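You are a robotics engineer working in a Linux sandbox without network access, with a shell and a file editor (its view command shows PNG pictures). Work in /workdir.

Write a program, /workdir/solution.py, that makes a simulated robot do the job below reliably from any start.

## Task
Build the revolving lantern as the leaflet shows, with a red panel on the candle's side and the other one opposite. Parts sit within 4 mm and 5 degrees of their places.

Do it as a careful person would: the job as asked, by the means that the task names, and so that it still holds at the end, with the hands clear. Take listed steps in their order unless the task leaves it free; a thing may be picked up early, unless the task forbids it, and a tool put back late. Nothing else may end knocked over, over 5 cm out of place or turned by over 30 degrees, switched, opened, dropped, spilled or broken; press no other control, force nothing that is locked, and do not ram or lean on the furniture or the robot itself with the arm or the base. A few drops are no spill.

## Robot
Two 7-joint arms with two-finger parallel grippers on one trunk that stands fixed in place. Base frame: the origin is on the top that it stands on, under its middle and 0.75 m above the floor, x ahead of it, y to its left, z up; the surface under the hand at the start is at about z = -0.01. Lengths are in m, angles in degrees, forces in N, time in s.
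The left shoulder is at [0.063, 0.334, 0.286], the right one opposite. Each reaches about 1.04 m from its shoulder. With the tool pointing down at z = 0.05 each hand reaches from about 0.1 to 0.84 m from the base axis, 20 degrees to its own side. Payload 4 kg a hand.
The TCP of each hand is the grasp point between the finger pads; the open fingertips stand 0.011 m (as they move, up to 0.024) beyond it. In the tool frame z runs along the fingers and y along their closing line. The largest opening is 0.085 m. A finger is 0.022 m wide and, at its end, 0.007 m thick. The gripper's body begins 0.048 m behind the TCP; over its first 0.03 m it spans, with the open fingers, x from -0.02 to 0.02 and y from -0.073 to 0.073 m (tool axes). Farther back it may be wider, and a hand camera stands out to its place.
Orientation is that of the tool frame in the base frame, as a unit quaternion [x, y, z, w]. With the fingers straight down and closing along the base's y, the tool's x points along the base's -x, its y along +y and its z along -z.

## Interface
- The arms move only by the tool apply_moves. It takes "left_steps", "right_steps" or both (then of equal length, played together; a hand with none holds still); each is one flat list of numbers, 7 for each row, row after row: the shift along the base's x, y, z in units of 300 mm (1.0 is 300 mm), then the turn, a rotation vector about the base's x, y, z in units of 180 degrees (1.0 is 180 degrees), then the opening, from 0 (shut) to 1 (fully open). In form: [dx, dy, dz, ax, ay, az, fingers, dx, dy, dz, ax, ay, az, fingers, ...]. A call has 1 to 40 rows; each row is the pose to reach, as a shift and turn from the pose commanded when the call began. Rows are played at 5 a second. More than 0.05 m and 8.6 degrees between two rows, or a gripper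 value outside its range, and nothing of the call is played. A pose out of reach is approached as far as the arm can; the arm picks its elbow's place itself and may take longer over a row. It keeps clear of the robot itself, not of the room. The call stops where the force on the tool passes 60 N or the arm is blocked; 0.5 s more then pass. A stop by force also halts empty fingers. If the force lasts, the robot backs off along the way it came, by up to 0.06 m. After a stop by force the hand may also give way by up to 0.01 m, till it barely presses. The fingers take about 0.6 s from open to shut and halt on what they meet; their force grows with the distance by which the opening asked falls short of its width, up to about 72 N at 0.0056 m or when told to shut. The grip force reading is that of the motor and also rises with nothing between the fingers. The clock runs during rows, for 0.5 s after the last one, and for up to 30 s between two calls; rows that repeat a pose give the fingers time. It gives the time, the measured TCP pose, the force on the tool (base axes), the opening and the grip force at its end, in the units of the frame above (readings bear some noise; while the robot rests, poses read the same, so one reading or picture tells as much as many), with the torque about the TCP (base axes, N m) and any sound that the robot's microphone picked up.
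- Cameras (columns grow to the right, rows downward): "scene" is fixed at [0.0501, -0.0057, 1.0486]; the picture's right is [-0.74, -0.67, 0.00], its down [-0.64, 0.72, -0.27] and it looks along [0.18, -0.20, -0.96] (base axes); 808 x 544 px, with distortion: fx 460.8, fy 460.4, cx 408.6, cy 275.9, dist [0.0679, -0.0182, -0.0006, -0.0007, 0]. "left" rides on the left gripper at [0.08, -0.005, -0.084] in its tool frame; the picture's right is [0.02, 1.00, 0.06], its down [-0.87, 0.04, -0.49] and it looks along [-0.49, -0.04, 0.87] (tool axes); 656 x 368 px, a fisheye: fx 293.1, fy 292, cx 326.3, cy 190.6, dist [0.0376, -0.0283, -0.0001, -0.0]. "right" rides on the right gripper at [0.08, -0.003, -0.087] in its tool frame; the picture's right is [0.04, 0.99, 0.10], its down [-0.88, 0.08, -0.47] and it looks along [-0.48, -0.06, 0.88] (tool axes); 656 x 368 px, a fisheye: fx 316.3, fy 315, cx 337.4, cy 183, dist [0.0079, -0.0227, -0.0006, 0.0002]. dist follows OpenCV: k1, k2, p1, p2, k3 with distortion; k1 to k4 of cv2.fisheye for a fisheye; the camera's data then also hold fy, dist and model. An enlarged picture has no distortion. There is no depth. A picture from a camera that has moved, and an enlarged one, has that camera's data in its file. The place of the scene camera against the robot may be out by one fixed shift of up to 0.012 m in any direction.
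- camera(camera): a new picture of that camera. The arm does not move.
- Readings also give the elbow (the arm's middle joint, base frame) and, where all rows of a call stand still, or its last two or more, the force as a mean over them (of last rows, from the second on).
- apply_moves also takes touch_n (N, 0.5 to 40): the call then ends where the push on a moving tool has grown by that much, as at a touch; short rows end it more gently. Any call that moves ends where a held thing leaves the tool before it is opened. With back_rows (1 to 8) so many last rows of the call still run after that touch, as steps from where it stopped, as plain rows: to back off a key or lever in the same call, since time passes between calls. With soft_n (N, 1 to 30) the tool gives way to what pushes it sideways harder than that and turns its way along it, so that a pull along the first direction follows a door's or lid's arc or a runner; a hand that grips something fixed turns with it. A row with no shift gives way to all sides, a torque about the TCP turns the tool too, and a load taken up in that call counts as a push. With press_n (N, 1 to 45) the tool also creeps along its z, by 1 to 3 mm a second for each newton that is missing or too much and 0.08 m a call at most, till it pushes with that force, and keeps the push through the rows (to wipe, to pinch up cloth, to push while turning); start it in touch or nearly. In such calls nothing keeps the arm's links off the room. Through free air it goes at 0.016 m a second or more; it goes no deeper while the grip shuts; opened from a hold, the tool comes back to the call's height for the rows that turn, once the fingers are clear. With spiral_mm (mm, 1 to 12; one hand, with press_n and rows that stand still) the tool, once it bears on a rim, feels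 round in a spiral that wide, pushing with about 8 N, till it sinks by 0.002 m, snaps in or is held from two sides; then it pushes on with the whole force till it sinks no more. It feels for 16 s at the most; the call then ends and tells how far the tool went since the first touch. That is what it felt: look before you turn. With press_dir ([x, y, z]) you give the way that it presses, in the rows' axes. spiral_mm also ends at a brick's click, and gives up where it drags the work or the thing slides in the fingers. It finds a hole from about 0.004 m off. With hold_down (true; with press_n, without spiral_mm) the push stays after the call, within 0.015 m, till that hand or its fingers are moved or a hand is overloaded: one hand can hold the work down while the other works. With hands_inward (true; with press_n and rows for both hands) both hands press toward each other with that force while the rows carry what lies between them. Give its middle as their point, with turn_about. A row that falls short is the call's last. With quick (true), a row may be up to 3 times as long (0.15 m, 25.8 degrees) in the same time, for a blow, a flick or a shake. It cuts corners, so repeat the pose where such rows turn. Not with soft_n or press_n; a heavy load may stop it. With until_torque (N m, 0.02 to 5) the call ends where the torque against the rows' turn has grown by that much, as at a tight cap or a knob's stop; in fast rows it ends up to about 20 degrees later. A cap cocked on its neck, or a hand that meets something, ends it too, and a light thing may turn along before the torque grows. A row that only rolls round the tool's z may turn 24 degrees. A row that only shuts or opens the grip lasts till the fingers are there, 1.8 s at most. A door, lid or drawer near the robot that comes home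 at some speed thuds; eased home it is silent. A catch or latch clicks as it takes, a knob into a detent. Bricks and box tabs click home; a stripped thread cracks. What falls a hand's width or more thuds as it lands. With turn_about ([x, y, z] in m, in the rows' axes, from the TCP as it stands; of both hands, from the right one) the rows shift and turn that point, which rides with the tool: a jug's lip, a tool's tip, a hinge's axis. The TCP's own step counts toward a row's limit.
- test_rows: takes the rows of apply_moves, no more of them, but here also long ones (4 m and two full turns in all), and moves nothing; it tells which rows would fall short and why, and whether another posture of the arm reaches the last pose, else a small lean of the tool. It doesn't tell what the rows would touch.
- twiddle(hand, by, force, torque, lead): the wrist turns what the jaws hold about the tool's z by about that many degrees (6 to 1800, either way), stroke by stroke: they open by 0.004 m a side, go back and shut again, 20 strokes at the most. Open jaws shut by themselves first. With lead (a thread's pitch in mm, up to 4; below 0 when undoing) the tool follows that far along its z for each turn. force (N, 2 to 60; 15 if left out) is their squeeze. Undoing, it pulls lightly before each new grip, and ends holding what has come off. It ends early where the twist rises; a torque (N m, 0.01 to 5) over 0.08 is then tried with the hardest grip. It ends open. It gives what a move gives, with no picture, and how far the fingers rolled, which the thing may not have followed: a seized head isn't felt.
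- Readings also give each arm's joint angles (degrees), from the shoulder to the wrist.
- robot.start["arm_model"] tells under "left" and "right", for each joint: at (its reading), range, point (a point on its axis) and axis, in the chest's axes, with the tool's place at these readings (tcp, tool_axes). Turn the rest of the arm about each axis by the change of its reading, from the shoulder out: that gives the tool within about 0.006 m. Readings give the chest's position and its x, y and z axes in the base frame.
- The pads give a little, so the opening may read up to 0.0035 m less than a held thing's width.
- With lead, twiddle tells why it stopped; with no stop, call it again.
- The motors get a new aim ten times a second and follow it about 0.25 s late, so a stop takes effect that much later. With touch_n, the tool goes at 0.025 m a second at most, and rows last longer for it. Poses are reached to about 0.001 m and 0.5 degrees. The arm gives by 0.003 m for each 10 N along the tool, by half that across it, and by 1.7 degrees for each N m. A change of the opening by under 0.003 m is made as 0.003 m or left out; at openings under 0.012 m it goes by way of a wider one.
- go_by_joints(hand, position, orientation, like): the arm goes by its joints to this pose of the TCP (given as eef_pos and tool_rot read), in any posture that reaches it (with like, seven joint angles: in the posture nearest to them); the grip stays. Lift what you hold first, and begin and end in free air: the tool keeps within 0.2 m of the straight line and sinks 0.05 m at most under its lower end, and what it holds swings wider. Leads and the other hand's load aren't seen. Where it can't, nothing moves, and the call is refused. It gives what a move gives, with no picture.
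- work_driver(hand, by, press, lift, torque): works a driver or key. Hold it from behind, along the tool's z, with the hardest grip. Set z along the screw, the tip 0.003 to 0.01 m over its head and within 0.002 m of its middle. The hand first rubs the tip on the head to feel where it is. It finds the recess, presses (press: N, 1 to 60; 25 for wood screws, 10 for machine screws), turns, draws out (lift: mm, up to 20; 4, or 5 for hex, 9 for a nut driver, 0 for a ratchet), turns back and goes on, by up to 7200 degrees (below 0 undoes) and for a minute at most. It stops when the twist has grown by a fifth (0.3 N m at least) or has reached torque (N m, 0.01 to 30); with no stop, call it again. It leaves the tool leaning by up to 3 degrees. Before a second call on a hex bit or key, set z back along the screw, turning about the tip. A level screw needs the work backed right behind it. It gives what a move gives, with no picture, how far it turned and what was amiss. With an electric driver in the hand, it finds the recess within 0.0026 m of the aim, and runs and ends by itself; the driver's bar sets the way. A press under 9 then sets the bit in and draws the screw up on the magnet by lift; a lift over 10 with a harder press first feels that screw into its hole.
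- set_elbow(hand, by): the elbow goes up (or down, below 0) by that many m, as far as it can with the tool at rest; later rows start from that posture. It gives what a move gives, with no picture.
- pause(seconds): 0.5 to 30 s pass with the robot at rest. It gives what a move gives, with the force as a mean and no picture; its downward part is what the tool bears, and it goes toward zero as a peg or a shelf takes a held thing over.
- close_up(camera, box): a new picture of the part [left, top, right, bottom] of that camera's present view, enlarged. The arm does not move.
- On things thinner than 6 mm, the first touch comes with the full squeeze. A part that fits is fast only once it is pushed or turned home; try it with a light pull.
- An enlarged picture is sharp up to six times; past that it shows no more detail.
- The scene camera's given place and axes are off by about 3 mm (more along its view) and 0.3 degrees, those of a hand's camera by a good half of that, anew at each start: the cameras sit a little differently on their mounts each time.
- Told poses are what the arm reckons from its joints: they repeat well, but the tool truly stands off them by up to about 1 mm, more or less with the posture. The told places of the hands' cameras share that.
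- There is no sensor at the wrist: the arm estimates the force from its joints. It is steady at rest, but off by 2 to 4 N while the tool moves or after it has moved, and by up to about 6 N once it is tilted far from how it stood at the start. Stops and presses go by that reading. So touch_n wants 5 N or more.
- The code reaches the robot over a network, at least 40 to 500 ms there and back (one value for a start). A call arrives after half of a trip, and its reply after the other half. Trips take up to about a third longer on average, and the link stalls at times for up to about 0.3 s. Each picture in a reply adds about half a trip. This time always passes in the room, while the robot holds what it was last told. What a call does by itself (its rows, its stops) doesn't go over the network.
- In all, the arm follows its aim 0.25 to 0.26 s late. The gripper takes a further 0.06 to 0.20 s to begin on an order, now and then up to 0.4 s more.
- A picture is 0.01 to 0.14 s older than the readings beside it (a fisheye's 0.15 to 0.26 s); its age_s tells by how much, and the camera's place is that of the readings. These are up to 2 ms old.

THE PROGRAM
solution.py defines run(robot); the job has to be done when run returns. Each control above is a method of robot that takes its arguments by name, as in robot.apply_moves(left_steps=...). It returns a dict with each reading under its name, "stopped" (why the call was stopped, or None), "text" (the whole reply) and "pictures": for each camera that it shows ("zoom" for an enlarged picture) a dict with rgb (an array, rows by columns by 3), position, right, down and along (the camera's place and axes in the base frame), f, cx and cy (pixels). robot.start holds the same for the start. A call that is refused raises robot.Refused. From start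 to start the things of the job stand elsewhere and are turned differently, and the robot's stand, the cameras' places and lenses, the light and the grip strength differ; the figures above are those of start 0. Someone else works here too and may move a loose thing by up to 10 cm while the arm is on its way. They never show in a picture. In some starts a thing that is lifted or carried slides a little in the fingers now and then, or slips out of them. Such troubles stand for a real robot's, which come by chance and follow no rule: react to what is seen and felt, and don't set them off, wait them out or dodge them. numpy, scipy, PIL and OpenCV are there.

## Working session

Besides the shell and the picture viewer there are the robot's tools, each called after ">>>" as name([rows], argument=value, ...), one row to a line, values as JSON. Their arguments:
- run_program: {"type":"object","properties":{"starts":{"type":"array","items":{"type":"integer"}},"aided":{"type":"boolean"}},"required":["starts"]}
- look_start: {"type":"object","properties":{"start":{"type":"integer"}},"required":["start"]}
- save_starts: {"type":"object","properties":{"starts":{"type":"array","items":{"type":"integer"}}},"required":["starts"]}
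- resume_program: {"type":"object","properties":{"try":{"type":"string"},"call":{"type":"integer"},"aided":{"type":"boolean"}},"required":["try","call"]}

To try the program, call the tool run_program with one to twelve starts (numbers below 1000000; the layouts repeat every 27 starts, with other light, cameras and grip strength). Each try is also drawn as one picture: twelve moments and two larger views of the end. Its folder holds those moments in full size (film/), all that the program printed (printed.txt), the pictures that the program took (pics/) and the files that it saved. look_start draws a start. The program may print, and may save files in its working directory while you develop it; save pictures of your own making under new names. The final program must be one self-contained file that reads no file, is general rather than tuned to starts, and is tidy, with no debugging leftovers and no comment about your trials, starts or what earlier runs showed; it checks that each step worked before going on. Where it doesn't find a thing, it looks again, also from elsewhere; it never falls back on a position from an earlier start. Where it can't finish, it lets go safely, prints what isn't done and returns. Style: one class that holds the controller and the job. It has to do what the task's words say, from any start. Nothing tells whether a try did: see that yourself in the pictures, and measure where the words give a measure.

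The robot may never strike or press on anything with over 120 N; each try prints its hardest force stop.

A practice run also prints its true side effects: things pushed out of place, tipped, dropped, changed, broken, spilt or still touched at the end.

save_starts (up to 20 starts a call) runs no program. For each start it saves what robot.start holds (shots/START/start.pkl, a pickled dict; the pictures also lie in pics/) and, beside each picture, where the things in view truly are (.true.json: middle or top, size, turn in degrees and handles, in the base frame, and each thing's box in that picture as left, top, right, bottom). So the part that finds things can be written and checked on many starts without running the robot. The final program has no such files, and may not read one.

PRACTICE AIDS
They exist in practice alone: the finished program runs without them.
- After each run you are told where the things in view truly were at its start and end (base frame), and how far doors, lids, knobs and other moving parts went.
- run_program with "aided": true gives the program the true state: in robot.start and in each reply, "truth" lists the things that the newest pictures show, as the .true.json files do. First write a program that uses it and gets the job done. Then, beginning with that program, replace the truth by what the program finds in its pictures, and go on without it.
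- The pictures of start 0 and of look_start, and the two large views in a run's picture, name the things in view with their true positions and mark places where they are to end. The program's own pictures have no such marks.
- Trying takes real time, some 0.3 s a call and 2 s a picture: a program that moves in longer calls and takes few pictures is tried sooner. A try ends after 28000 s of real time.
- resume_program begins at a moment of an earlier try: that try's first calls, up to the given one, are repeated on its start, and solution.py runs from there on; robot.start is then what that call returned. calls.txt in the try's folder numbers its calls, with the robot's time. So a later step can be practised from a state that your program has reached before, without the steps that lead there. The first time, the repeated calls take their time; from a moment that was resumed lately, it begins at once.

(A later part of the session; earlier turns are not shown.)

```bash
cd /workdir && sed -n 301,660p dev/e_job.py
```

```text
            if np.isfinite(sum(strain(hand, pose) for pose in halts)):
                route = [start, *halts, end]
                path = [pose for leg in zip(route, route[1:]) for pose in joint_path(hand, *leg, 34 // (count + 1))]
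                best = min(best, (self.risk(hand, path) + 0.04 * count, halts), key=lambda option: option[0])
        return best

    def cross(self, hand, end):
        """Goes to another pose in free air by a safe way; a load is kept level where that can be done."""
        start, loaded = self.aim[hand], self.held_by(hand) or self.held_by(OTHER[hand])
        ways = [(self.risk(hand, path) + 0.002 * len(path), path) for path in level_paths(hand, start, end)] if loaded else []
        risk, path = min(ways, key=lambda way: way[0], default=(np.inf, None))
        if risk < 0.35:
            self.follow(hand, path)
            return
        risk, halts = self.detour(hand, start, end)
        if risk >= BLOCKED:
            raise RuntimeError(f"the {hand} hand finds no free way")
        for pose in (*halts, end):
            self.swing(hand, pose)

    def travel(self, hand, goal):
        """Goes up into free air and across to above the goal; unless it is kept steady, the other arm first makes room."""
        if not self.steady_hand:
            self.park(OTHER[hand])
        for pose in self.way_out(self.aim[hand], self.load(hand)):
            self.go(hand, pose)
        end = self.raised(hand, goal)
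        if not self.is_at(hand, end):
            self.cross(hand, end)
        self.go(hand, end)

    def descend(self, hand, goal):
        for pose in (*self.way_out(goal, self.load(hand))[::-1], goal):
            self.go(hand, pose)

    @contextmanager
    def keeping_steady(self, hand):
        before, self.steady_hand = self.steady_hand, hand
        try:
            yield
        finally:
            self.steady_hand = before

    def park(self, hand):
        if not self.is_at(hand, self.raised(hand, self.rest[hand])):
            with self.keeping_steady(OTHER[hand]):
                self.travel(hand, self.rest[hand])

    # ---- looking

    def snap(self, hand, points):
        """An enlarged picture that takes in these points, as far as the camera sees them."""
        lens = self.lens[hand]
        frame = np.array(lens["rgb"].shape[1::-1])
        camera = self.aim[hand] @ self.mount[hand]
        pixels = np.clip(fisheye_pixels(lens, camera, points), 0, frame)
        least = max(55, 0.05 * lens["f"] / np.linalg.norm(points.mean(0) - camera[:3, 3]))
        middle, half = (pixels.min(0) + pixels.max(0)) / 2, np.maximum(np.ptp(pixels, axis=0) / 2 + 16, least)
        corners = np.clip([middle - half, middle + half], 0, frame)
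        self.readings.update(self.robot.pause(seconds=0.5))
        picture = self.robot.close_up(camera=hand, box=[int(value) for value in corners.ravel()])["pictures"]["zoom"]
        tool = camera_pose(picture) @ inverse(self.told_mount[hand])
        return {**make_view(picture, tool @ self.mount[hand]), "tool": tool,
                "fingers": [(finger_solids(self.width(hand)), tool),
                            (finger_solids(self.width(OTHER[hand])), self.aim[OTHER[hand]])]}

    def snap_things(self, hand, *names):
        return self.snap(hand, np.vstack([apply(self.where(name), self.model(thing.kind)["edges"][:, :3])
                                          for name, thing in self.things.items() if name in names or thing.holder in names]))

    def calibrate(self, hand):
        """Finds where the camera truly sits on the hand, from the open finger pads."""
        self.set_fingers(hand, FULL_OPENING)
        view = self.snap(hand, apply(self.aim[hand], bounds(PADS)))
        tool = view["tool"]
        poses = [tool @ shift(-depth, 0, depth) for depth in (0, 2 * MM, -2 * MM)]
        pads, _, share = match({**view, "fingers": []}, PADS, poses, [], [2 * MM] * 3 + [0] * 4, 5 * MM,
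                               np.array([(0.7, 0, 0.7), (0, 1, 0)]) @ tool[:3, :3].T)
        if share > 0.6:
            self.mount[hand] = inverse(pads) @ tool @ self.mount[hand]
        return share > 0.6

    def look(self, sights, distances, points):
        """Pictures of the points from the handiest of the sights, poses whose z points at the eye, at each distance."""
        options, obstacles = [], self.obstacles(*self.free_hands())
        for hand, (rank, sight) in itertools.product(self.free_hands(), enumerate(sights)):
            eye = shift(*self.mount[hand][:3, 3]) @ SIGHT_LINE
            tools = [self.raised(hand, sight @ DOWN @ shift(z=-distance) @ inverse(eye)) for distance in distances]
            way = np.abs(posture(hand, tools[0]) - posture(hand, self.aim[hand])).max()
            bother = 0.1 * way + 0.2 * self.is_at(hand, self.rest[hand]) + len(self.held_by(hand)) + 0.01 * rank
            options.append((self.cost(hand, tools, self.width(hand), obstacles) + bother, hand, tools))
        hand, tools = cheapest(options, "no hand gets a view")
        self.travel(hand, tools[0])
        views = []
        for tool in tools:
            self.go(hand, tool)
            views.append(self.snap(hand, points))
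        return views

    def overview(self, x, y):
        """A wide picture of the table round a spot, in a list; the list is empty if no hand gets there."""
        spot = shift(x, y, self.table)
        for distance, rolls, slants in ((0.58, (90, -90), (0,)), (0.52, (90, -90, 70, -70, 110, -110), (0, 10)),
                                        (0.45, ROLLS, (0, 20, -20))):
            with suppress(RuntimeError):
                return self.look([spot @ turn("y", slant * DEG) @ turn("z", roll * DEG) for slant in slants for roll in rolls],
                                 [distance], apply(spot, rectangle(330, 210, 0, pitch=100)[:, :3] * MM))
        return []

    def look_round(self, middle, distance, points):
        """Slanted pictures of the points from three sides, as far as a hand gets there."""
        views = []
        for side in (100, 0, -100):
            with suppress(RuntimeError):
                views += self.look([shift(*middle) @ turn("z", (side + aside) * DEG) @ turn("y", slant * DEG) @ turn("z", roll * DEG)
                                    for slant in (24, 12, 0) for aside in (0, 25, -25) for roll in ROLLS], [distance], points)
        return views

    def rack_seats(self, name):
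        return {"post rack": [self.seat(x, 0, DECK) for x in range(-100, 101, 50)],
                "panel rack": [self.seat(0, y, 4) for y in range(-60, 61, 40)]}.get(name, [])

    def locate(self, name, views):
        """Looks for a thing that stands on the table, anywhere in these pictures; tells whether it is there."""
        (period, probes), model, found = COLOURINGS[name], self.whole(name), []
        sizes = (1,) if "base" in self.things else (0.94, 0.97, 1, 1.03, 1.06)
        last = turn("z", heading(self.where(name)) if name in self.things else 0)
        turns = [shift(z=self.table) @ last @ turn("z", yaw * DEG) for yaw in range(-period // 2, period // 2 + 1, 6)]
        peaks = [(*peak, view) for view in views for peak in colour_peaks(view, probes * (*[self.size] * 3, 1), turns)]
        spread = [0.02, 0.02, 0, 0, 0, 0.2 * bool(period), 0.005 * len(sizes)]
        for colour, place, view in sorted(peaks, key=lambda peak: -peak[0])[:5]:
            poses = [place @ turn("z", yaw * DEG) for yaw in ((0, 3, -3, 6, -6, 9, -9, 12, -12) if period else (0,))]
            for size in sizes if colour > 0.55 else ():
                pose, _, share = match(view, scaled(model, size), poses, [], spread, 0.02)
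                found.append((share * colour, pose))
        merit, pose = max(found, key=lambda pair: pair[0], default=(0, None))
        if merit > 0.42:
            self.note(name, None, pose)
        return merit > 0.42

    def search(self, name, views=()):
        """Finds a loose thing that stands: in the pictures at hand, else from above its last place, else from all round."""
        if name in self.things:
            views = self.overview(*self.where(name)[:2, 3])
            if self.held_by(name) and any(self.refit(view, name, 0.12) for view in views):
                return
        if not (self.locate(name, views) or any(self.locate(name, self.overview(*spot)) for spot in SECOND_SURVEY)):
            raise RuntimeError(f"the {name} is nowhere to be seen")

    def search_round(self, name, x, y, ignored):
        """The pose of a lost part near a spot, seen from afar and again from close by; None if it isn't there."""
        model, spot = self.model(kind_of(name)), np.array([x, y, self.table])
        bodies = dict(zip(self.things, self.bodies()))
        blocks = [bodies.pop(block) for block in ("base", "post rack", "panel rack")]
        bodies = [*bodies.values(), *ignored, STAND]
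        guesses = [self.home(name) @ shift(z=min(abs(angle), 20) * MM) @ turn("x", angle * DEG)
                   for angle in (12, -12, 23, -23, 42, -42)]
        points = spot + circle(160, 20, pitch=80)[:, :3] * MM
        for distance, enough in ((0.42, 0.3), (0.3, GOOD_SHARE)):
            views = self.look_round(points.mean(0), distance, points)
            merit, pose = find_stray(views, model, spot, blocks, bodies, guesses) if len(views) > 1 else (0, None)
            if merit < enough:
                return None
            guesses, points = [pose] * 4, widened(apply(pose, bounds(model)))
            spot[:2] = points.mean(0)[:2]
        return pose

    def search_fallen(self, name):
        """Finds a part in whatever pose it has come to rest, beginning where it was last seen."""
        for hand in HANDS:
            self.park(hand)
            self.set_fingers(hand, FULL_OPENING)
        last = self.last_seen[name][:2, 3]
        spots = [last, last, *sorted(SECOND_SURVEY, key=lambda spot: np.linalg.norm(spot - last))]
        for index, spot in enumerate(spots):
            pose = self.search_round(name, *spot, [] if index == 1 else [OFF_TABLE])
            if pose is not None:
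                break
        else:
            raise RuntimeError(f"the {name} is nowhere to be seen")
        if kind_of(name) == "panel":
            ends = (pose, pose @ self.seat(0, 0, 108) @ turn("y", np.pi))
            pose = min(ends, key=lambda foot: np.linalg.norm(foot[:2, 3] - last) + 1.5 * foot[2, 3])
            pose = pose @ turn("z", np.pi * (pose[2, 1] < 0))
        self.note(name, None, shift(*pose[:3, 3]) @ turn("z", heading(pose)) if upright(pose) else pose)

    def find_again(self, name):
        """Deals with a loose thing that is not where it was."""
        trouble = f"the {name} is not where it was"
        if kind_of(name) in HANDLING:
            self.lose(name, trouble)
        self.search(name)
        raise RuntimeError(trouble)

    def refit(self, view, name, radius, enough=GOOD_SHARE):
        """Updates the pose of a loose thing that should be within `radius` of its place; tells whether it is."""
        last = self.where(name)
        tipped = not upright(last)
        twist = 0 if name in ("candle", "drum") and not tipped else 5 * radius
        spread = [radius / 2, radius / 2, 0.7 * MM, *[(1.5 if tipped else 0.2) * DEG] * 2, twist, 0.004]
        count = int(np.ceil(twist / (4.5 * DEG)))
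        poses = [nudged(last, np.array([0, 0, 0, 0, 0, yaw])) for yaw in sorted(np.linspace(-twist, twist, 2 * count + 1) / 2, key=abs)]
        pose, _, share = match(view, self.whole(name), poses, self.bodies(name), spread, radius)
        if share > enough:
            self.note(name, None, nudged(last, step_between(last, pose) * (1, 1, tipped, tipped, tipped, 1)))
        return share > enough

    def inspect(self, name, slants, distances):
        """Close pictures of a loose thing, from a slant toward its y axis and from each of the distances."""
        middle = self.where(name) @ shift(z=0.04)
        return self.look([middle @ turn("x", slant * DEG) @ turn("z", roll * DEG) for slant in slants for roll in ROLLS],
                         distances, apply(self.where(name), 1.1 * bounds(self.whole(name))))

    def measure_base(self):
        """Finds the cup's side, and from two distances the size of the parts and the height of the table."""
        spread, rows, eyes, sides = [0.01, 0.01, 0, 0.3 * DEG, 0.3 * DEG, 0.1, 0.05], [], [], []
        for view in self.inspect("base", (0, 12, -12, 24, -24), (0.47, 0.28)):
            starts = [(size, self.where("base")) for size in np.arange(0.9, 1.11, 0.02)]
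            for radius in (0.012, 0.002):
                fits = [(*match(view, scaled(MODELS["base"], size), [pose], [], spread, radius), size)
                        for size, pose in starts]
                pose, factor, share, size = max(fits, key=lambda result: result[2])
                starts = [(size * factor, pose @ turn("z", yaw * DEG)) for yaw in (0, 90, 180, 270)]
            if share < 0.6:
                raise RuntimeError("the base is not where it was")
            eyes.append(view["camera"][:3, 3])
            rows.append(np.c_[np.eye(3), (eyes[-1] - pose[:3, 3]) / (size * factor)])
            sides.append(pose[:3, 0])
        solution, misfit = np.linalg.lstsq(np.vstack(rows), np.concatenate(eyes), rcond=None)[:2]
        if misfit.sum() > (3 * MM) ** 2 or sides[0] @ sides[1] < 0.9:
            raise RuntimeError("the two pictures of the base do not agree")
        self.table, self.size = solution[2:]
        self.note("base", None, shift(*solution[:3]) @ turn("z", heading(pose)))

    def read_post_rack(self):
        """Tells the spindle from the posts; they are numbered from the robot's left to its right."""
        view, = self.inspect("post rack", (22, -22, 10, -10), (0.36,))
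        if not self.locate("post rack", [view]):
            raise RuntimeError("the post rack is not where it was")
        rack = self.where("post rack")
        seats = sorted(self.rack_seats("post rack"), key=lambda seat: -(rack @ seat)[1, 3])
        spread = [MM, MM, 0, DEG, DEG, 4 * DEG, 0]
        likeness = {kind: np.array([fit([view], self.model(kind), rack @ seat, self.bodies(), spread)[2]
                                    for seat in seats]) for kind in ("post", "spindle")}
        self.note("spindle", "post rack", seats.pop(np.argmax(likeness["spindle"] - likeness["post"])))
        for number, seat in enumerate(seats, 1):
            self.note(f"post {number}", "post rack", seat)
        self.sorted_racks.add("post rack")

    def read_panel_rack(self):
        """Tells the two red panels from the two yellow ones."""
        view, = self.inspect("panel rack", (30, -30, 20, -20), (0.36,))
        if not self.locate("panel rack", [view]):
            raise RuntimeError("the panel rack is not where it was")
        rack, seats, greens = self.where("panel rack"), self.rack_seats("panel rack"), []
        screens = [*view["fingers"], *self.bodies(), (self.whole("panel rack")["solids"], rack)]
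        paper = np.array(list(itertools.product((-36, -31, -26, 26, 31, 36), (-2, 2), range(20, 94, 4)))) * MM * self.size
        for seat in seats:
            points = apply(rack @ seat, paper)
            pixels = project(view, points[in_sight(points, view["camera"][:3, 3], screens)])
            column, row = np.rint(pixels[in_frame(view, pixels)]).astype(int).T
            if len(row) < 10:
                raise RuntimeError("the panels are not in view")
            greens.append(np.median(view["image"][row, column, 1] / (view["image"][row, column, 0] + 1)))
        for rank, index in enumerate(np.argsort(greens)):
            self.note(f"{'red' if rank < 2 else 'yellow'} panel {rank % 2 + 1}", "panel rack", seats[index])
        self.sorted_racks.add("panel rack")

    def survey(self):
        """Finds all things of the job."""
        self.things.clear()
        self.sorted_racks.clear()
        for hand in HANDS:
            self.park(hand)
            self.calibrate(hand)
        views = [view for spot in SURVEY for view in self.overview(*spot)]
        for name, examine in (("base", self.measure_base), ("panel rack", self.read_panel_rack),
                              ("post rack", self.read_post_rack), ("crown", None), ("drum", None), ("candle", None)):
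            self.search(name, views)
            if examine:
                self.persist(examine, partial(self.search, name), tries=4)
        self.homes = dict(self.things)

    def fit_held(self, view, name):
        """Updates how a part sits in the fingers; it counts as having slid down only where that fits clearly better."""
        tool, thing, fits = view["tool"], self.things[name], []
        pads, taken = tool @ shift(z=0.012), tool @ thing.first_pose
        model = self.model("panel's top bar" if thing.kind == "panel" else thing.kind)
        wobble = {"crown": 2, "panel": 0.1}.get(thing.kind, 0.8) * DEG
        lever = np.eye(7)
        lever[3:6, 3:6] = tool[:3, :3]
        lever[:3, 3:6] = np.cross(tool[:3, :3].T, taken[:3, 3] - pads[:3, 3]).T
        for doubt, slip in ((0, 0.8 * MM), (0.04, 8 * MM)):
            spread = lever * (0.5 * MM, 0.5 * MM, slip, wobble, 0.25 * DEG, wobble, 0.01)
            poses = [shift(z=-drop * slip) @ taken for drop in (0, 0.7, 1.4, 2.1, -0.7)]
            pose, _, share = match(view, model, poses, self.bodies(name), spread @ spread.T, 0.4 * slip,
                                   [(0, 0, 1), np.cross(tool[:3, 1], (0, 0, 1))])
            if pose[2, 3] < taken[2, 3] + 2.5 * MM:
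                fits.append((share - doubt, pose))
        share, pose = max(fits, key=lambda pair: pair[0], default=(0, None))
        if share > GOOD_SHARE:
            thing.pose = inverse(tool) @ pose

    def fit_seated(self, view, name, place):
        """The pose of a part that should stand at this place in a holder, or None if it isn't seen there."""
        spread = [MM, MM, MM, 1.5 * DEG, 1.5 * DEG, 3 * DEG * (HANDLING[kind_of(name)].symmetry <= 4), 0.006]
        poses = [place @ turn("x", angle * DEG) for angle in (0, 1, -1, 2, -2)]
        pose, _, share = match(view, self.model(kind_of(name)), poses, self.bodies(name), spread, 3 * MM)
        return pose @ turn("z", heading(place) - heading(pose)) if share > GOOD_SHARE else None

    def check_seated(self, view, name):
        """The pose of a part in its holder; if the picture shows its place without it, it is lost."""
        place = self.where(name)
        if len(edges_in_view(view, self.model(kind_of(name)), place, self.bodies(name))[0]) < 25:
            return place
        pose = self.fit_seated(view, name, place)
        if pose is None:
            self.lose(name, f"the {name} does not stand in the {self.things[name].holder}")
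        return pose

    def vantage(self, hand, name, goal):
        """The nearest pose in free air over the goal from which fingers and load leave a thing in view."""
        above, lens, options = self.raised(hand, goal), self.lens[hand], []
        model, obstacles = self.whole(name), self.obstacles(hand)
        for x, y in itertools.product((0, 0.07, -0.07, 0.14, -0.14, 0.21, -0.21), repeat=2):
            tool = shift(x, y) @ above
            camera = tool @ self.mount[hand]
            points, _ = visible_edges(model, self.where(name), camera[:3, 3])
            screens = [(finger_solids(self.width(hand)), tool),
                       *((self.whole(part)["solids"], tool @ self.things[part].pose) for part in self.held_by(hand))]
            pixels = fisheye_pixels(lens, camera, points)
            seen = in_sight(points, camera[:3, 3], screens) & in_frame({"image": lens["rgb"]}, pixels)
            effort = np.hypot(x, y) + 0.04 * self.cost(hand, [tool, (tool + above) / 2], self.width(hand), obstacles)
            options.append((effort - min(seen.mean(), 0.55), tool))
        return min((1, above), *options, key=lambda option: option[0])[1]

    def approach(self, hand, name, goal):
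        """Brings the hand to goal(), a tool pose that depends on the named thing and on the load.

        Both are looked at from free air and again from close by, where the load hides more; gives the last picture.
        """
        self.travel(hand, self.vantage(hand, name, goal()))
        for radius, enough, advance in ((0.015, GOOD_SHARE, self.descend), (0.003, 0.8 * GOOD_SHARE, self.go)):
            view = self.snap_things(hand, name, *self.held_by(hand))
            for part in self.held_by(hand):
                self.fit_held(view, part)
            if not self.refit(view, name, radius, enough):
                self.find_again(name)
            advance(hand, goal())
        return view

    # ---- taking and setting down

    def shut_on(self, hand, name, pose, side_width=None):
        """Shuts the fingers on a part at this pose; if they don't get it, opens them again."""
        width = side_width or self.top_width(name)
        self.set_fingers(hand, 0.0)
        if abs(self.width(hand) - width) > 2 * MM:
            self.set_fingers(hand, max(width, self.width(hand)) + PLAY)
            self.lose(name, f"the fingers did not shut on the {name} as they should")
```

```bash
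cd /workdir && sed -n 661,1000p dev/e_job.py; cat dev/debug.py; which black autopep8 yapf pyflakes flake8 ruff; python3 -c "import pyflakes" 
```

```text
        self.note(name, hand, inverse(self.aim[hand]) @ pose, side_width)
        self.last_seen[name] = pose

    def reach(self, hand, name, tool):
        """Moves the open fingers round a part."""
        start = self.aim[hand]
        if self.feel_down(hand, tool) > 2.5 * MM:
            self.go(hand, start)
            raise RuntimeError(f"the fingers met something on the way to the {name}")

    def grasp(self, hand, name, grip, side_width=None):
        """Takes hold of a part where it is."""
        thing = self.things[name]
        top = bounds(self.model(thing.kind))[:, 2].max() - HANDLING[thing.kind].pad_end * self.size
        self.set_fingers(hand, (side_width or self.top_width(name)) + PLAY)
        view = self.approach(hand, thing.holder or name, lambda: backed_off(self.where(name) @ grip, self.where(name), top + 0.015))
        pose = self.check_seated(view, name) if thing.holder else self.where(name)
        self.go(hand, backed_off(pose @ grip, self.where(name), top + 0.008))
        self.reach(hand, name, pose @ grip)
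        self.shut_on(hand, name, pose, side_width)

    def scoop(self, name, hand, under, tipped, grip):
        """Tips a panel up by a raised edge and shuts the fingers on that edge."""
        self.set_fingers(hand, SCOOP_OPENING)
        self.approach(hand, name, lambda: self.where(name) @ under @ shift(z=-0.035))
        pose = self.where(name)
        self.reach(hand, name, pose @ under)
        self.go(hand, pose @ tipped @ grip, 4 * MM)
        self.set_fingers(hand, 0.0)
        self.go(hand, shift(z=0.02) @ self.aim[hand], 6 * MM)
        self.shut_on(hand, name, self.aim[hand] @ inverse(grip), self.top_width(name))

    def drag(self, name):
        """Draws a part that lies toward more open table, with the shut fingers pressed on its bulk."""
        pose, solids, obstacles, options = self.where(name), self.model(kind_of(name))["solids"], self.obstacles(name), []
        points, bulk = apply(pose, bounds({"solids": solids}, 5)), max(solids, key=lambda solid: solid[3:6].prod())

        def room(way):
            rooms = distances(np.vstack([points + way / 2, points + way]), [STAND, BACK, *self.bodies(name)])
            return np.sqrt(np.clip(rooms, 0, 0.08)).mean() + 0.004 * self.variety * self.random.random()

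        way = shift(*max((0.05 * turn("z", side * DEG)[:3, 0] for side in ROLLS), key=room))
        for along in (0, 0.7, -0.7):
            top = apply(pose, bulk[:3] + (0, 0, along * bulk[5]))
            while distances(top[None], [(solids, pose)])[0] < 0:
                top[2] += MM
            for hand, yaw, tilt in itertools.product(HANDS, ROLLS, (0, 15, -15, 30, -30, 45, -45)):
                tool = shift(*top) @ pressing(yaw * DEG, tilt * DEG)
                effort = self.cost(hand, [tool, way @ tool, *self.way_out(shift(z=0.03) @ tool, self.load(hand))], 0, obstacles)
                options.append((effort + abs(tilt) / 7 + 4 * abs(along), hand, inverse(pose) @ tool))
        hand, touch = cheapest(options, f"no hand reaches the {name}")
        self.set_fingers(hand, 0.0)
        self.approach(hand, name, lambda: shift(z=0.03) @ self.where(name) @ touch)
        self.go(hand, shift(z=0.012) @ self.where(name) @ touch)
        self.feel_down(hand, shift(z=-0.01) @ self.where(name) @ touch, 1.5 * MM)
        self.move(hand, way @ self.aim[hand], 4 * MM)
        self.move(hand, shift(z=0.02) @ self.aim[hand], 4 * MM)
        self.note(name, None, way @ self.where(name))

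    def plan_offers(self, name, goal):
        """Poses in mid-air for the hand that holds a part from the side, such that the other hand gets at its top."""
        thing, obstacles, options = self.things[name], self.obstacles(name), []
        giver, taker = thing.holder, OTHER[thing.holder]
        plans = [(cost + self.best_turn(taker, name, goal, grip)[0], grip) for cost, grip in grips(thing.kind, self.size, True)]
        spins = np.linspace(0, 2 * np.pi, min(4, HANDLING[thing.kind].symmetry), endpoint=False)
        for (cost, grip), spin in itertools.product(sorted(plans, key=lambda plan: plan[0])[:7], spins):
            meeting = thing.pose @ turn("z", spin) @ grip
            leftward, up = SIDES[giver] * unit(meeting[:3, 2] - (0, 0, 1)), -unit(meeting[:3, 2] + (1e-6, 0, 1))
            vee = block_diag([np.cross(leftward, up), leftward, up], 1)
            for x, pitch, yaw in itertools.product((0.32, 0.42), (0, -25), (0, 25, -25)):
                tool = shift(x, 0, self.table + 0.33) @ turn("z", yaw * DEG) @ turn("y", pitch * DEG) @ vee
                effort = self.cost(taker, [tool @ meeting, tool @ meeting @ shift(z=-0.08)], self.top_width(name) + PLAY, obstacles,
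                                   arm_balls(giver, tool, thing.side_width + PLAY))
                options.append((cost + effort + self.cost(giver, [tool, tool @ shift(z=-0.08)], thing.side_width, obstacles), tool))
        return feasible(options)

    def look_at_held(self, name):
        """The free hand looks how a part sits in the other one, as squarely on the pads as it can."""
        thing, model = self.things[name], self.model(kind_of(name))
        tool, corners = self.aim[thing.holder], apply(self.where(name), bounds(model, 3))
        fingers, pads = [(finger_solids(self.width(thing.holder)), tool)], tool @ shift(z=0.015)
        sights = [shift(*corners.mean(0)) @ turn("z", side * DEG) @ turn("y", slant * DEG) for slant in (75, 55, 35) for side in ROLLS]
        sights.sort(key=lambda sight: -min(abs(sight[:3, 2] @ tool[:3, 1]), 0.7) * in_sight(corners, apply(sight, (0, 0, 0.28)), fingers).mean())
        view, = self.look([sight @ turn("z", roll * DEG) for sight in sights for roll in ROLLS], [0.28], widened(corners))
        spread = block_diag(*[tool[:3, :3]] * 2, 1) * (8 * MM, MM, 8 * MM, DEG, 8 * DEG, DEG, 0.003)
        poses = [pads @ turn("y", angle * DEG) @ inverse(pads) @ self.where(name) for angle in sorted(range(-24, 25, 2), key=abs)]
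        pose, _, share = match(view, model, poses, [], spread @ spread.T, 0.02, tool[:3, ::2].T)
        if share < GOOD_SHARE:
            raise RuntimeError(f"the {name} is not seen in the {thing.holder} hand")
        thing.pose = inverse(tool) @ pose

    def hand_over(self, name, goal):
        """Passes a part that is held from the side to the other hand, which takes it by its top.

        If that hand does not reach the goal, it takes the part so that it can put it back.
        """
        giver, width = self.things[name].holder, self.things[name].side_width
        offers = self.plan_offers(name, goal)
        if not offers:
            goal = self.home(name)
            offers = self.plan_offers(name, goal)
        self.travel(giver, *cheapest(offers, f"the hands can't pass the {name} between them"))
        self.set_fingers(OTHER[giver], self.top_width(name) + PLAY)
        with self.keeping_steady(giver):
            self.look_at_held(name)
            taker, grip = cheapest(self.plan_grips(name, goal), f"the other hand does not get at the {name}")
            pose = self.where(name)
            self.travel(taker, backed_off(pose @ grip, pose, 0.08))
            self.reach(taker, name, pose @ grip)
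            self.shut_on(taker, name, pose)
        self.set_fingers(giver, width + PLAY)
        self.go(giver, self.aim[giver] @ shift(z=-0.08), 0.01)

    def rack_follows(self, hand, seat):
        """Lifts the gripped part a little and tells whether the post rack comes along; if so, sets it back."""
        low, rack, lift = self.aim[hand], self.where("post rack"), 0.01
        self.go(hand, shift(z=lift) @ low, 3 * MM)
        view = self.snap_things(hand, "post rack")
        poses = [rack, *(shift(z=lift) @ rack @ seat @ turn("y", angle * DEG) @ inverse(seat) for angle in (0, 1.3, -1.3, 2.6, -2.6))]
        fits = [fit([view], self.whole("post rack"), pose, self.bodies("post rack"),
                    [2 * MM, 2 * MM, 2 * MM, DEG, DEG, 2 * DEG, 0], reach=8) for pose in poses]
        pose = max(fits, key=lambda result: result[2])[0]
        follows = (pose @ seat - rack @ seat)[2, 3] > 0.4 * lift
        if follows:
            self.feel_down(hand, low, 2 * MM)
        return follows

    def plan_bracing(self, name, plans):
        """Picks a grip on a tight part, and a pose in which the other hand's shut fingers bear on the rack beside it."""
        rack, x = self.where("post rack"), self.things[name].pose[0, 3] / (MM * self.size)
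        spots = [rack @ self.seat(at, 0, DECK) for at in (x - 75, x + 75) if abs(at) < 110]
        obstacles, options = self.obstacles("post rack") + [(self.whole(part)["solids"], self.where(part))
                                                            for part in self.held_by("post rack")], []
        for cost, hand, grip in plans:
            puller = np.vstack([arm_balls(hand, shift(z=up) @ self.where(name) @ grip, 0.035) for up in (0, 0.05, 0.1)])
            for spot, yaw, tilt in itertools.product(spots, ROLLS, (35, -35, 45, -45)):
                brace = spot @ pressing(yaw * DEG, tilt * DEG)
                tools = [brace @ shift(z=-back) for back in (0, 0.1, 0.24)]
                options.append((cost + self.cost(OTHER[hand], tools, 0, obstacles, puller), hand, grip, brace))
        return cheapest(options, "the two hands find no room at the post rack")

    def draw_out(self, hand, name, brace):
        """Draws a tight part out of the rack with a steady pull, while the other hand holds the rack down."""
        helper, start = OTHER[hand], self.tool(hand)[2, 3]
        self.set_fingers(helper, 0.0)
        with self.keeping_steady(hand):
            self.travel(helper, brace @ shift(z=-0.24))
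        standoff = self.aim[helper]
        try:
            self.go(helper, shift(z=0.012) @ brace)
            if abs(self.feel_down(helper, shift(z=-0.008) @ brace, 2 * MM) - 0.008) > 0.006:
                raise RuntimeError("the helping hand missed the post rack")
            self.play(helper, np.zeros((8, 6)), press_n=30, press_dir=[0, 0, -1], hold_down=True)
            self.aim[helper] = self.tool(helper)
            pull = float(np.clip(0.4 * self.readings[f"{hand}_gripper_force"], 8, 18))
            for _ in range(90):
                self.play(hand, np.zeros((40, 6)), press_n=pull, press_dir=[0, 0, 1])
                self.aim[hand] = self.tool(hand)
                self.check_load(hand)
                if self.aim[hand][2, 3] > start + 0.03:
                    return
            raise RuntimeError(f"the {name} does not come out of the rack")
        finally:
            self.move(helper, shift(z=0.012) @ self.aim[helper], 4 * MM)
            self.move(helper, standoff)
            self.park(helper)

    def take(self, name, goal):
        """Picks a part up: by its top, so that it can be set down at the goal, else by an edge or from the side."""
        source, pose = self.things[name], self.where(name)
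        top_plans = self.plan_grips(name, goal)
        awkward = not source.holder and (lean(pose) > 60 * DEG or not top_plans)
        if awkward and source.kind in SIDE_HOLDS and not upright(pose) and (plans := self.plan_side_grips(name)):
            _, hand, grip, width = plans[0]
            self.grasp(hand, name, grip, width)
        elif awkward and source.kind == "panel" and abs(pose[2, 1]) > 0.7 and (plans := self.plan_scoops(name)):
            self.scoop(name, *plans[0][1:])
        elif top_plans:
            _, hand, grip = top_plans[0]
            self.grasp(hand, name, grip)
            if source.holder == "post rack" and self.rack_follows(hand, source.pose):
                self.set_fingers(hand, self.top_width(name) + PLAY)
                self.things[name] = source
                hand, grip, brace = self.plan_bracing(name, top_plans)
                self.grasp(hand, name, grip)
                self.draw_out(hand, name, brace)
        else:
            if not source.holder:
                self.drag(name)
            raise RuntimeError(f"the fingers had no room to take the {name}")
        hand = self.things[name].holder
        self.go(hand, shift(*0.025 * (pose if lean(pose) < 40 * DEG else np.eye(4))[:3, 2]) @ self.aim[hand], 6 * MM)

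    def feel_in(self, hand, goal, guided, beyond):
        """Lowers the load till it bears; where that is on a rim, lifts it and tries close by.

        Tells whether it bears between `guided` over the goal and `beyond` under it.
        """
        across = unit(goal[:3, 1] * (1, 1, 0))
        for x, y in PECKS:
            aside = shift(*MM * (x * np.cross(across, (0, 0, 1)) + y * across)) @ goal
            if x or y:
                self.go(hand, shift(z=4 * MM) @ self.aim[hand])
                self.go(hand, shift(z=(self.aim[hand] - goal)[2, 3]) @ aside)
            left = self.feel_down(hand, shift(z=-beyond) @ aside, 2.5 * MM)
            if left < beyond + guided:
                if left > beyond + 2 * MM:
                    left = self.feel_down(hand, shift(z=-beyond) @ aside, 1.5 * MM)
                return left > 0.7 * MM
        return False

    def insert(self, name, holder, seat):
        """Lowers a held part into its seat, lets go, and checks that it sits there."""
        thing, handling = self.things[name], HANDLING[kind_of(name)]
        hand = thing.holder
        spin, = cheapest([self.best_turn(hand, name, self.where(holder) @ seat, inverse(thing.pose))],
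                         f"the {hand} hand does not get the {name} to the {holder}")

        def goal():
            return self.where(holder) @ seat @ spin @ inverse(thing.pose)

        self.approach(hand, holder, lambda: shift(z=handling.entry * self.size + 0.012) @ goal())
        slid = max(0.0, (self.aim[hand] @ (thing.first_pose - thing.pose))[2, 3])
        bears = self.feel_in(hand, goal(), handling.guided, slid + 3.5 * MM)
        self.check_load(hand)
        if not bears:
            raise RuntimeError(f"the {name} did not come to bear in its seat")
        self.set_fingers(hand, self.top_width(name) + PLAY)
        self.note(name, holder, seat)
        self.go(hand, shift(z=0.06) @ self.aim[hand], 0.015)
        view = self.snap_things(hand, holder)
        self.refit(view, holder, 0.004)
        self.check_seated(view, name)

    def put_back(self, name):
        """Sets a held part down where it came from."""
        thing, home = self.things[name], self.homes[name]
        hand, grip = thing.holder, inverse(thing.pose)
        if home.holder and not thing.side_width:
            self.insert(name, home.holder, home.pose)
            return
        place = self.last_seen[name] if thing.side_width else home.pose @ self.best_turn(hand, name, home.pose, grip)[1]
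        self.travel(hand, place @ grip)
        self.descend(hand, shift(z=0.03) @ place @ grip)
        self.feel_down(hand, shift(z=-0.03) @ place @ grip, 2.5 * MM)
        self.set_fingers(hand, self.width(hand) + PLAY)
        self.note(name, None, place)

    def persist(self, action, remedy=None, tries=8):
        """Does an action; where it did not work, applies the remedy and does it again, in other ways if a trouble recurs."""
        troubles = []
        try:
            while True:
                try:
                    return action()
                except (RuntimeError, self.robot.Refused) as trouble:
                    self.variety = 4 * troubles.count(str(trouble))
                    troubles.append(str(trouble))
                    if len(troubles) == tries:
                        raise
                    print(f"{trouble}; trying again")
                    if remedy:
                        remedy()
        finally:
            self.variety = 0

    def recover(self, name, seat):
        """Looks for a lost part: in its rack or its seat on the base, if it was lost over them, then all round."""
        home = self.homes[name]
        for holder, place in ((home.holder, home.pose), ("base", seat)):
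            if holder and np.linalg.norm((self.where(holder) @ place - self.last_seen[name])[:2, 3]) < 0.1:
                view, = self.inspect(holder, (22, -22, 10, -10), (0.36,))
                if not self.refit(view, holder, 0.015):
                    self.find_again(holder)
                if self.fit_seated(view, name, self.where(holder) @ place) is not None:
                    self.note(name, holder, place)
                    return
        self.search_fallen(name)

    def carry(self, name, seat):
        """Brings a part to its seat on the base, from wherever it is by now."""
        if name not in self.things:
            self.recover(name, seat)
        if self.things[name].holder == "base":
            return
        goal = self.where("base") @ seat
        if self.things[name].holder not in HANDS:
            self.take(name, goal)
        if self.things[name].side_width:
            self.hand_over(name, goal)
        thing = self.things[name]
        if np.isinf(self.best_turn(thing.holder, name, goal, inverse(thing.pose))[0]):
            self.put_back(name)
            self.take(name, goal)
        self.insert(name, "base", seat)

    def build_in(self, name, seat):
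        self.persist(lambda: self.carry(name, seat))

    def steps(self):
        """The leaflet's steps, as pairs of a part and its seat on the base."""
        yield "candle", self.seat(CUP, 0, DECK)
        yield "spindle", self.seat(0, 0, DECK)
        yield "drum", self.seat(0, 0, DECK + 33.5)
        corners = sorted((self.seat(i * CORNER, j * CORNER, DECK) for i, j in QUADRANTS),
                         key=lambda seat: np.linalg.norm((self.where("base") @ seat)[:3, 3] - SHOULDERS["right"]))
        for number, seat in enumerate(corners, 1):
            yield f"post {number}", seat
        sides = {"yellow panel 1": 0, "yellow panel 2": 180, "red panel 1": -90, "red panel 2": 90}
        for name in sorted(sides, key=lambda name: -np.linalg.norm(self.where(name)[:3, 3] - SHOULDERS["right"])):
            yield name, self.seat(0, CORNER, DECK, sides[name] * DEG)
        yield "crown", self.seat(0, 0, DECK + 110)

    def clear_hands(self):
        """Sets down what the hands still hold and takes them away from the work."""
        chores = [partial(self.put_back, name) for hand in HANDS for name in self.held_by(hand)]
        for chore in (*chores, *(partial(self.park, hand) for hand in HANDS)):
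            try:
                self.persist(chore, tries=2)
            except (RuntimeError, self.robot.Refused) as trouble:
                print(f"While clearing the hands, {trouble}.")

    def run(self):
        missing = ["all parts"]
        try:
            self.persist(self.survey, tries=2)
            seats = dict(self.steps())
            missing = list(seats)
            for name, seat in seats.items():
                self.build_in(name, seat)
                missing.remove(name)
            print("The lantern is built.")
        except (RuntimeError, self.robot.Refused) as trouble:
            print(f"Not done, because {trouble}. Still to be built in: {', '.join(missing)}.")
        finally:
            self.clear_hands()


def run(robot):
    LanternBuilder(robot).run()


# ======== development wrapper
import pickle,time,traceback,inspect
np.set_printoptions(precision=1,suppress=True,linewidth=200)
_LOG=dict(views=[],fits=[],calls=[]);_F=open('log.txt','w');_B=[None];_DROP=[];_T0=time.time()
def _say(*a):
    print(f"{_B[0].readings['time_s']:6.1f}",*a,file=_F,flush=True)
class _Robot:
    def __init__(s,r): s.r=r;s.start=r.start if 'left' in r.start.get('pictures',{}) and 'right' in r.start['pictures'] else {**r.pause(seconds=0.5),'pictures':{h:r.camera(camera=h)['pictures'][h] for h in HANDS}};s.Refused=r.Refused;s.last=None
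    def __getattr__(s,n):
        def f(**kw):
            for h in HANDS:
                if _DROP and h+'_steps' in kw and _DROP[0] in _B[0].held_by(h) and 'press_n' not in kw:
                    R=np.array(kw[h+'_steps']).reshape(-1,7);d=np.cumsum(np.linalg.norm(np.diff(np.vstack([[0,0,0],R[:,:3]*.3]),axis=0),axis=1))
                    if d[-1]>_DROP[1]:
                        i=np.argmax(d>_DROP[1]);R=np.vstack([R,R[-1:],R[-1:]])[:i+3];R[i:,6]=(_B[0].width(h)+.014)/.085;R[max(i-1,0):,:3]+=_B[0].aim[h][:3,1]*sum(_DROP[2:])/.3;kw[h+'_steps']=R.ravel().tolist();_say('  INJECT',_DROP[0],_B[0].aim[h][:3,3]*1000+R[i,:3]*300);_DROP.clear()
                        _B[0].aim[h]=nudged(_B[0].aim[h],R[-1,:6]*([.3]*3+[np.pi]*3));kw.pop('touch_n',0)
                    else: _DROP[1]-=d[-1]
            r=getattr(s.r,n)(**kw);s.last=r;s.kw=kw;_LOG['calls'].append(n)
            if r.get('stopped'): _say('  STOP',n,r['stopped'])
            x=[l for l in r['text'].split('\n') if not l.startswith(('left','right','time_s','chest'))]
            if x and n not in('close_up','camera'): _say('  TEXT',' / '.join(x)[:300])
            return r
        return f
_match=match;_fit=fit;_depth=[0]
def _rec(fn,view,model,p0,a,k,res):
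    view=view[0] if isinstance(view,list) else view
    who=inspect.stack()[2];tag=who.function;nm=who.frame.f_locals.get('name','')
    _LOG['fits'].append(dict(view=view['id'],tag=tag,name=nm,fn=fn,model=model,args=a,kw=k,res=res,p0=p0))
    if tag not in('locate','measure_base'):
        d=step_between(p0,res[0]);_say(f"   fit#{len(_LOG['fits'])-1} v{view['id']} {tag} {nm} share {res[2]:.2f} size {res[1]:.3f} d",d[:3]*1000,d[3:]/DEG)
def match(view,model,*a,**k):
    _depth[0]+=1;res=_match(view,model,*a,**k);_depth[0]-=1;_rec('match',view,model,a[0][0],a,k,res);return res
def fit(view,model,*a,**k):
    res=_fit(view,model,*a,**k)
    if not _depth[0]: _rec('fit',view,model,a[0],a,k,res)
    return res
_find=find_stray
def find_stray(views,*a):
    _depth[0]+=1;r=_find(views,*a);_depth[0]-=1;nm=inspect.stack()[1].frame.f_locals['name'];c=apply(r[1],bounds(a[0]).mean(0))
    T=min([t for v in views for t in _LOG['views'][v['id']]['truth'] or [] if t['name'].endswith(kind_of(nm))],key=lambda t:np.linalg.norm(c-t['centre']),default=None)
    _LOG.setdefault('strays',[]).append(dict(views=[v['id'] for v in views],args=pickle.loads(pickle.dumps(a)),res=r,name=nm,known=[apply(_B[0].where(n),bounds(a[0]).mean(0)) for n in _B[0].things if kind_of(n)==kind_of(nm)]))
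    _say(f"   stray#{len(_LOG['strays'])-1} v{views[0]['id']} {nm} merit {r[0]:.2f} lean {lean(r[1])/DEG:.0f}",*([T.get('tilt'),np.rint((c-T['centre'])*1000)] if T else []));return r
def _fmt(v):
    if isinstance(v,np.ndarray) and v.shape==(4,4): return f'<{v[0,3]*1000:.1f} {v[1,3]*1000:.1f} {v[2,3]*1000:.1f} y{heading(v)/DEG:.1f} t{np.degrees(np.arcsin(v[2,0])):.1f}>'
    if isinstance(v,(float,np.floating)): return f'{v:.4f}'
    if isinstance(v,(str,int,bool,np.bool_)) or v is None: return str(v)
    return '.'
def _wrap(n):
    g=getattr(LanternBuilder,n)
    def f(self,*a,**k):
        if n=='build_in':
            pickle.dump({k:v for k,v in self.__dict__.items() if k not in('robot','readings','insert')},open(f"state_{len(_LOG['calls'])}.pkl",'wb'))
            _say('=====',a[0],'call',len(_LOG['calls']),'real',round(time.time()-_T0))
        try: r=g(self,*a,**k)
        except RuntimeError as e: _say(' !',n,e);raise
        x=''
        if n in('set_fingers','feel_down'): x=f"w {self.readings[a[0]+'_gripper_width']} g {self.readings[a[0]+'_gripper_force']} F {self.readings[a[0]+'_force']} e {step_between(self.aim[a[0]],self.tool(a[0]))*([1000]*3+[57.3]*3)}"
        if n=='follow' and not a[1]: return
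        if n in('go_by_joints','follow'): x=f"q {self.readings[a[0]+'_joint angles']} dq {abs(posture(a[0],self.aim[a[0]])*JOINT_SIGNS[a[0]]/DEG-self.readings[a[0]+'_joint angles']).max():.0f}"
        if n=='locate' and r: x=_fmt(self.where(a[0]))
        if n=='measure_base': x=f'size {self.size:.4f} table {self.table:.4f} '+_fmt(self.where('base'))
        _say(' ',n,*map(_fmt,a),'->',_fmt(r),x);return r
    setattr(LanternBuilder,n,f)
for _n in 'build_in go_by_joints follow set_fingers feel_down locate measure_base rack_follows grasp insert draw_out calibrate recover take scoop hand_over drag search'.split():
    if hasattr(LanternBuilder,_n): _wrap(_n)
_snap=LanternBuilder.snap
def _snap2(self,hand,points):
    v=_snap(self,hand,points);v['id']=len(_LOG['views']);r=self.robot.last
    cv2.imwrite(f"v{v['id']}.png",r['pictures']['zoom']['rgb'][:,:,::-1])
    _LOG['views'].append(dict({k:x for k,x in v.items() if k!='image'},truth=r.get('truth'),box=self.robot.kw['box'],told=camera_pose(r['pictures']['zoom']),t=self.readings['time_s'],points=points[::10],size=self.size,table=self.table))
    return v
LanternBuilder.snap=_snap2
def run(robot):
    B=_B[0]=LanternBuilder(_Robot(robot))
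    try: MAIN(B)
    except Exception: print(traceback.format_exc()[-120:]);_say(traceback.format_exc())
    _LOG['lens']={h:{k:v for k,v in p.items() if k!='rgb'} for h,p in B.lens.items()};_LOG['mount']=B.mount;_LOG['told']=B.told_mount
    pickle.dump(_LOG,open('log.pkl','wb'));print('real',round(time.time()-_T0),'cpu',round(time.process_time()))which: no black in (/usr/local/sbin:/usr/local/bin:/usr/sbin:/usr/bin:/sbin:/bin)
which: no autopep8 in (/usr/local/sbin:/usr/local/bin:/usr/sbin:/usr/bin:/sbin:/bin)
which: no yapf in (/usr/local/sbin:/usr/local/bin:/usr/sbin:/usr/bin:/sbin:/bin)
which: no pyflakes in (/usr/local/sbin:/usr/local/bin:/usr/sbin:/usr/bin:/sbin:/bin)
which: no flake8 in (/usr/local/sbin:/usr/local/bin:/usr/sbin:/usr/bin:/sbin:/bin)
which: no ruff in (/usr/local/sbin:/usr/local/bin:/usr/sbin:/usr/bin:/sbin:/bin)
Traceback (most recent call last):
  File "<string>", line 1, in <module>
    import pyflakes
ModuleNotFoundError: No module named 'pyflakes'
```

```bash
cd /workdir && cp -r dev dev_bak028 && awk 'length>120 {print substr(FILENAME,5,1)":"FNR": "$0}' dev/[a-z]_*.py; cat tmp/ed.py; cat tmp/main_drop.py
```

```text
b:53:     return {"edges": model["edges"] * (factor, factor, factor, 1, 1, 1, factor), "solids": model["solids"] * (*[factor] * 6, 1)}
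b:75:     return np.array(list(itertools.product(*np.linspace((middles - halves).min(0), (middles + halves).max(0), count).T)))
b:96:     "post rack": make_model([rectangle(125, 30, DECK, pitch=2), rectangle(125, 30, 0, pitch=6)], [box(125, 30, 0, DECK)]),
b:118:         [box(51, 0.3, 0, 108), box(51, 1.8, 0, 6), box(51, 1.8, 102, 108), *(box(3, 1.8, 0, 108, x) for x in (48, -48))]),
b:139: HANDLING = {kind: SimpleNamespace(width=width * MM, pad_end=pad_end * MM, entry=entry * MM, guided=guided * MM, symmetry=symmetry)
b:151:     """How a thing looks on the table: the same after `period` degrees, with probes (x, y, z, colour) on and round it."""
b:152:     probes = [np.c_[edge[:, :3] * MM, np.full(len(edge), shade)] for shade, edges in ((colour, inside), (TABLE, outside))
b:161:                            [rectangle(140, 45, 14, pitch=40), *(line((x, -30, DECK), (x, 30, DECK), 10) for x in (-142, 142))]),
b:164:                        [rectangle(84, 84, 4, pitch=40), *(rectangle(8, 8, 4, 28 * i, 28 * j, 16) for i, j in QUADRANTS)]),
c:135:                                    None, cv2.INTER_LINEAR, borderMode=cv2.BORDER_REPLICATE) for aside in (-1.5, 0, 1.5)])
c:152:     push = np.c_[normals, -(normals * local[:, :2]).sum(1) / local[:, 2]] @ view["camera"][:3, :3].T * view["f"] / local[:, 2:]
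c:177:         jacobian, (offset, weight, worth) = np.c_[rows[:, :7], block_diag(*(table[:, :3] for table in tables))], rows[:, 7:].T
c:192:     return max((fit([view], model, start, bodies, spread, poses[0], reach) for start, reach in starts), key=lambda result: result[2])
c:220:                 levels[k, colour] = cv2.remap(colour_maps(view)[colour], pixels, None, cv2.INTER_LINEAR, borderValue=0.5)
c:241:             cv2.fillConvexPoly(labels, cv2.convexHull(np.clip(project(view, corners), -9999, 9999).astype(np.int32)), label)
c:256:         strange[top] = np.maximum(ramp(np.ptp(change, axis=1), leeway, 2 * leeway), ramp(np.abs(change.mean(1)), 0.25, 0.5))
c:262:     """Poses, near a spot on the table, in which the model best fills the space where the pictures show something strange."""
c:296:     return [nudged(np.eye(4), np.r_[place, spin]) @ shift(*-middle) for place, spin in zip(places[:keep], turns.as_rotvec())]
c:310:     return (ramp(rooms.min(), 3 * MM, 0.015) + ramp(heights.min(), -2 * MM, -0.01) + ramp((rooms < -2 * MM).mean(), 0.2, 0.7)
c:342:         poses = [nudged(best[1] @ middle @ turn(axis, angle * DEG), random.normal(size=6) * step * (1, 1, 1, 12, 12, 12))
c:343:                  @ inverse(middle) for axis, angle in (("z", 0), ("x", 180), ("z", 30), ("z", -30), ("y", 180), ("y", 90)) * 3]
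d:49:     return np.inf if margin.min() < 2.5 * DEG else (ramp(margin, np.array([40, 20, 20, 14, 40, 14, 40]) * DEG, 0) ** 2).sum()
d:64:         path = [nudged(nudged(start, np.r_[bow * np.sin(np.pi * part), 0, 0, part * tilt]), part * np.r_[way, 0, 0, spin])
d:127:     for tilt in np.array([0, 12, -12, 24, -24, 36, -36, 46, -46, 54, -54] if standing else [36, -36, 46, -46, 56, -56]) * DEG:
d:156:     """The ways to get a pad under a raised edge of a panel that lies with its y up, and to tip it up about the edge across.
d:161:     for edge, along, roll, angle, depth in itertools.product((0, 90, -90), range(-36, 37, 12), (0, 180), (20, 30, 40, 50), (10, 16)):
e:70:         self.things[name] = SimpleNamespace(kind=kind_of(name), holder=holder, pose=pose, first_pose=pose, side_width=side_width)
e:93:         """The model of a thing with all that stands in it; what stands loosely in a rack only hides the rack's edges."""
e:119:         """The poses that lift fingers and load into free air: straight up, and then away from an arm's column if one is near."""
e:127:         top = next((z for z in heights if clearance(np.array([[*tool[:2, 3], z, 0.02]]), bodies) < 0), self.table + 0.02)
e:140:         """How awkward these tool poses are for the arm, give or take `variety`; infinite if it can't take one of them."""
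e:145:             other_arm = arm_balls(other, (self.aim if other == self.steady_hand else self.rest)[other], self.width(other))
e:161:             cost = self.cost(hand, [low, hover, *self.way_out(hover, apply(inverse(grip), corners), name)], width + PLAY, obstacles)
e:165:                 cost += 0.2 * self.cost(hand, [low], width, obstacles) + 4 * unseen ** 3 + 0.06 * way + 10 * low[2, 1] ** 2
e:197:             tools = [pose @ under, pose @ under @ shift(z=-0.04), pose @ tipped @ grip, shift(z=0.2) @ pose @ tipped @ grip]
e:198:             plans.append((cost + self.cost(hand, tools, SCOOP_OPENING, obstacles) + grip[2, 0], hand, under, tipped, grip))
e:282:         """How near the arm and its load come to anything on a path: 0 far from it, over BLOCKED where they run into it."""
e:286:             balls = np.vstack([arm_balls(hand, tool, self.width(hand)), np.c_[apply(tool, load), np.full(len(load), 0.01)]])
e:299:             halts = [self.raised(hand, nudged(pose, self.random.normal((0.02, 0, 0.02, 0, 0, 0), (0.07, 0.07, 0.05, 0.2, 0.2, 0.3))))
e:310:         ways = [(self.risk(hand, path) + 0.002 * len(path), path) for path in level_paths(hand, start, end)] if loaded else []
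e:322:         """Goes up into free air and across to above the goal; unless it is kept steady, the other arm first makes room."""
e:369:                                           for name, thing in self.things.items() if name in names or thing.holder in names]))
e:406:                 return self.look([spot @ turn("y", slant * DEG) @ turn("z", roll * DEG) for slant in slants for roll in rolls],
e:415:                 views += self.look([shift(*middle) @ turn("z", (side + aside) * DEG) @ turn("y", slant * DEG) @ turn("z", roll * DEG)
e:416:                                     for slant in (24, 12, 0) for aside in (0, 25, -25) for roll in ROLLS], [distance], points)
e:442:         """Finds a loose thing that stands: in the pictures at hand, else from above its last place, else from all round."""
e:502:         poses = [nudged(last, np.array([0, 0, 0, 0, 0, yaw])) for yaw in sorted(np.linspace(-twist, twist, 2 * count + 1) / 2, key=abs)]
e:511:         return self.look([middle @ turn("x", slant * DEG) @ turn("z", roll * DEG) for slant in slants for roll in ROLLS],
e:557:         paper = np.array(list(itertools.product((-36, -31, -26, 26, 31, 36), (-2, 2), range(20, 94, 4)))) * MM * self.size
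e:676:         view = self.approach(hand, thing.holder or name, lambda: backed_off(self.where(name) @ grip, self.where(name), top + 0.015))
e:695:         pose, solids, obstacles, options = self.where(name), self.model(kind_of(name))["solids"], self.obstacles(name), []
e:709:                 effort = self.cost(hand, [tool, way @ tool, *self.way_out(shift(z=0.03) @ tool, self.load(hand))], 0, obstacles)
e:724:         plans = [(cost + self.best_turn(taker, name, goal, grip)[0], grip) for cost, grip in grips(thing.kind, self.size, True)]
e:732:                 effort = self.cost(taker, [tool @ meeting, tool @ meeting @ shift(z=-0.08)], self.top_width(name) + PLAY, obstacles,
e:734:                 options.append((cost + effort + self.cost(giver, [tool, tool @ shift(z=-0.08)], thing.side_width, obstacles), tool))
e:742:         sights = [shift(*corners.mean(0)) @ turn("z", side * DEG) @ turn("y", slant * DEG) for slant in (75, 55, 35) for side in ROLLS]
e:743:         sights.sort(key=lambda sight: -min(abs(sight[:3, 2] @ tool[:3, 1]), 0.7) * in_sight(corners, apply(sight, (0, 0, 0.28)), fingers).mean())
e:744:         view, = self.look([sight @ turn("z", roll * DEG) for sight in sights for roll in ROLLS], [0.28], widened(corners))
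e:746:         poses = [pads @ turn("y", angle * DEG) @ inverse(pads) @ self.where(name) for angle in sorted(range(-24, 25, 2), key=abs)]
e:779:         poses = [rack, *(shift(z=lift) @ rack @ seat @ turn("y", angle * DEG) @ inverse(seat) for angle in (0, 1.3, -1.3, 2.6, -2.6))]
e:789:         """Picks a grip on a tight part, and a pose in which the other hand's shut fingers bear on the rack beside it."""
e:910:         """Does an action; where it did not work, applies the remedy and does it again, in other ways if a trouble recurs."""
import re
def sub(f,a,b,n=1):
    s=open('/workdir/dev/'+f).read();assert s.count(a)>=1,('missing',a[:60]);assert n==0 or s.count(a)==n,('many',a[:60],s.count(a));open('/workdir/dev/'+f,'w').write(s.replace(a,b))
def method(name,new,f='e_job.py',indent='    '):
    s=open('/workdir/dev/'+f).read()
    m=re.search(rf'^{indent}def {name}\(.*?(?=^\n+(?:{indent})?[^ \n]|\Z)',s,re.S|re.M);assert m,name
    open('/workdir/dev/'+f,'w').write(s[:m.start()]+(new.strip('\n')+'\n' if new else '')+(s[m.end():] if new else s[m.end():].lstrip('\n')))
def func(f,name,new): method(name,new,f,'')
    B.survey();rng=np.random.default_rng(int(B.size*1e7))
    for name,seat in list(B.steps())[3:-1]:
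        if 'panel' in name: _DROP[:]=[name,rng.uniform(0.06,0.16),rng.choice((-1,1))*rng.uniform(.002,.004)]
        try: B.build_in(name,seat)
        except RuntimeError as e:
            print(name,e);_DROP.clear();B.clear_hands()
    B.clear_hands()
```

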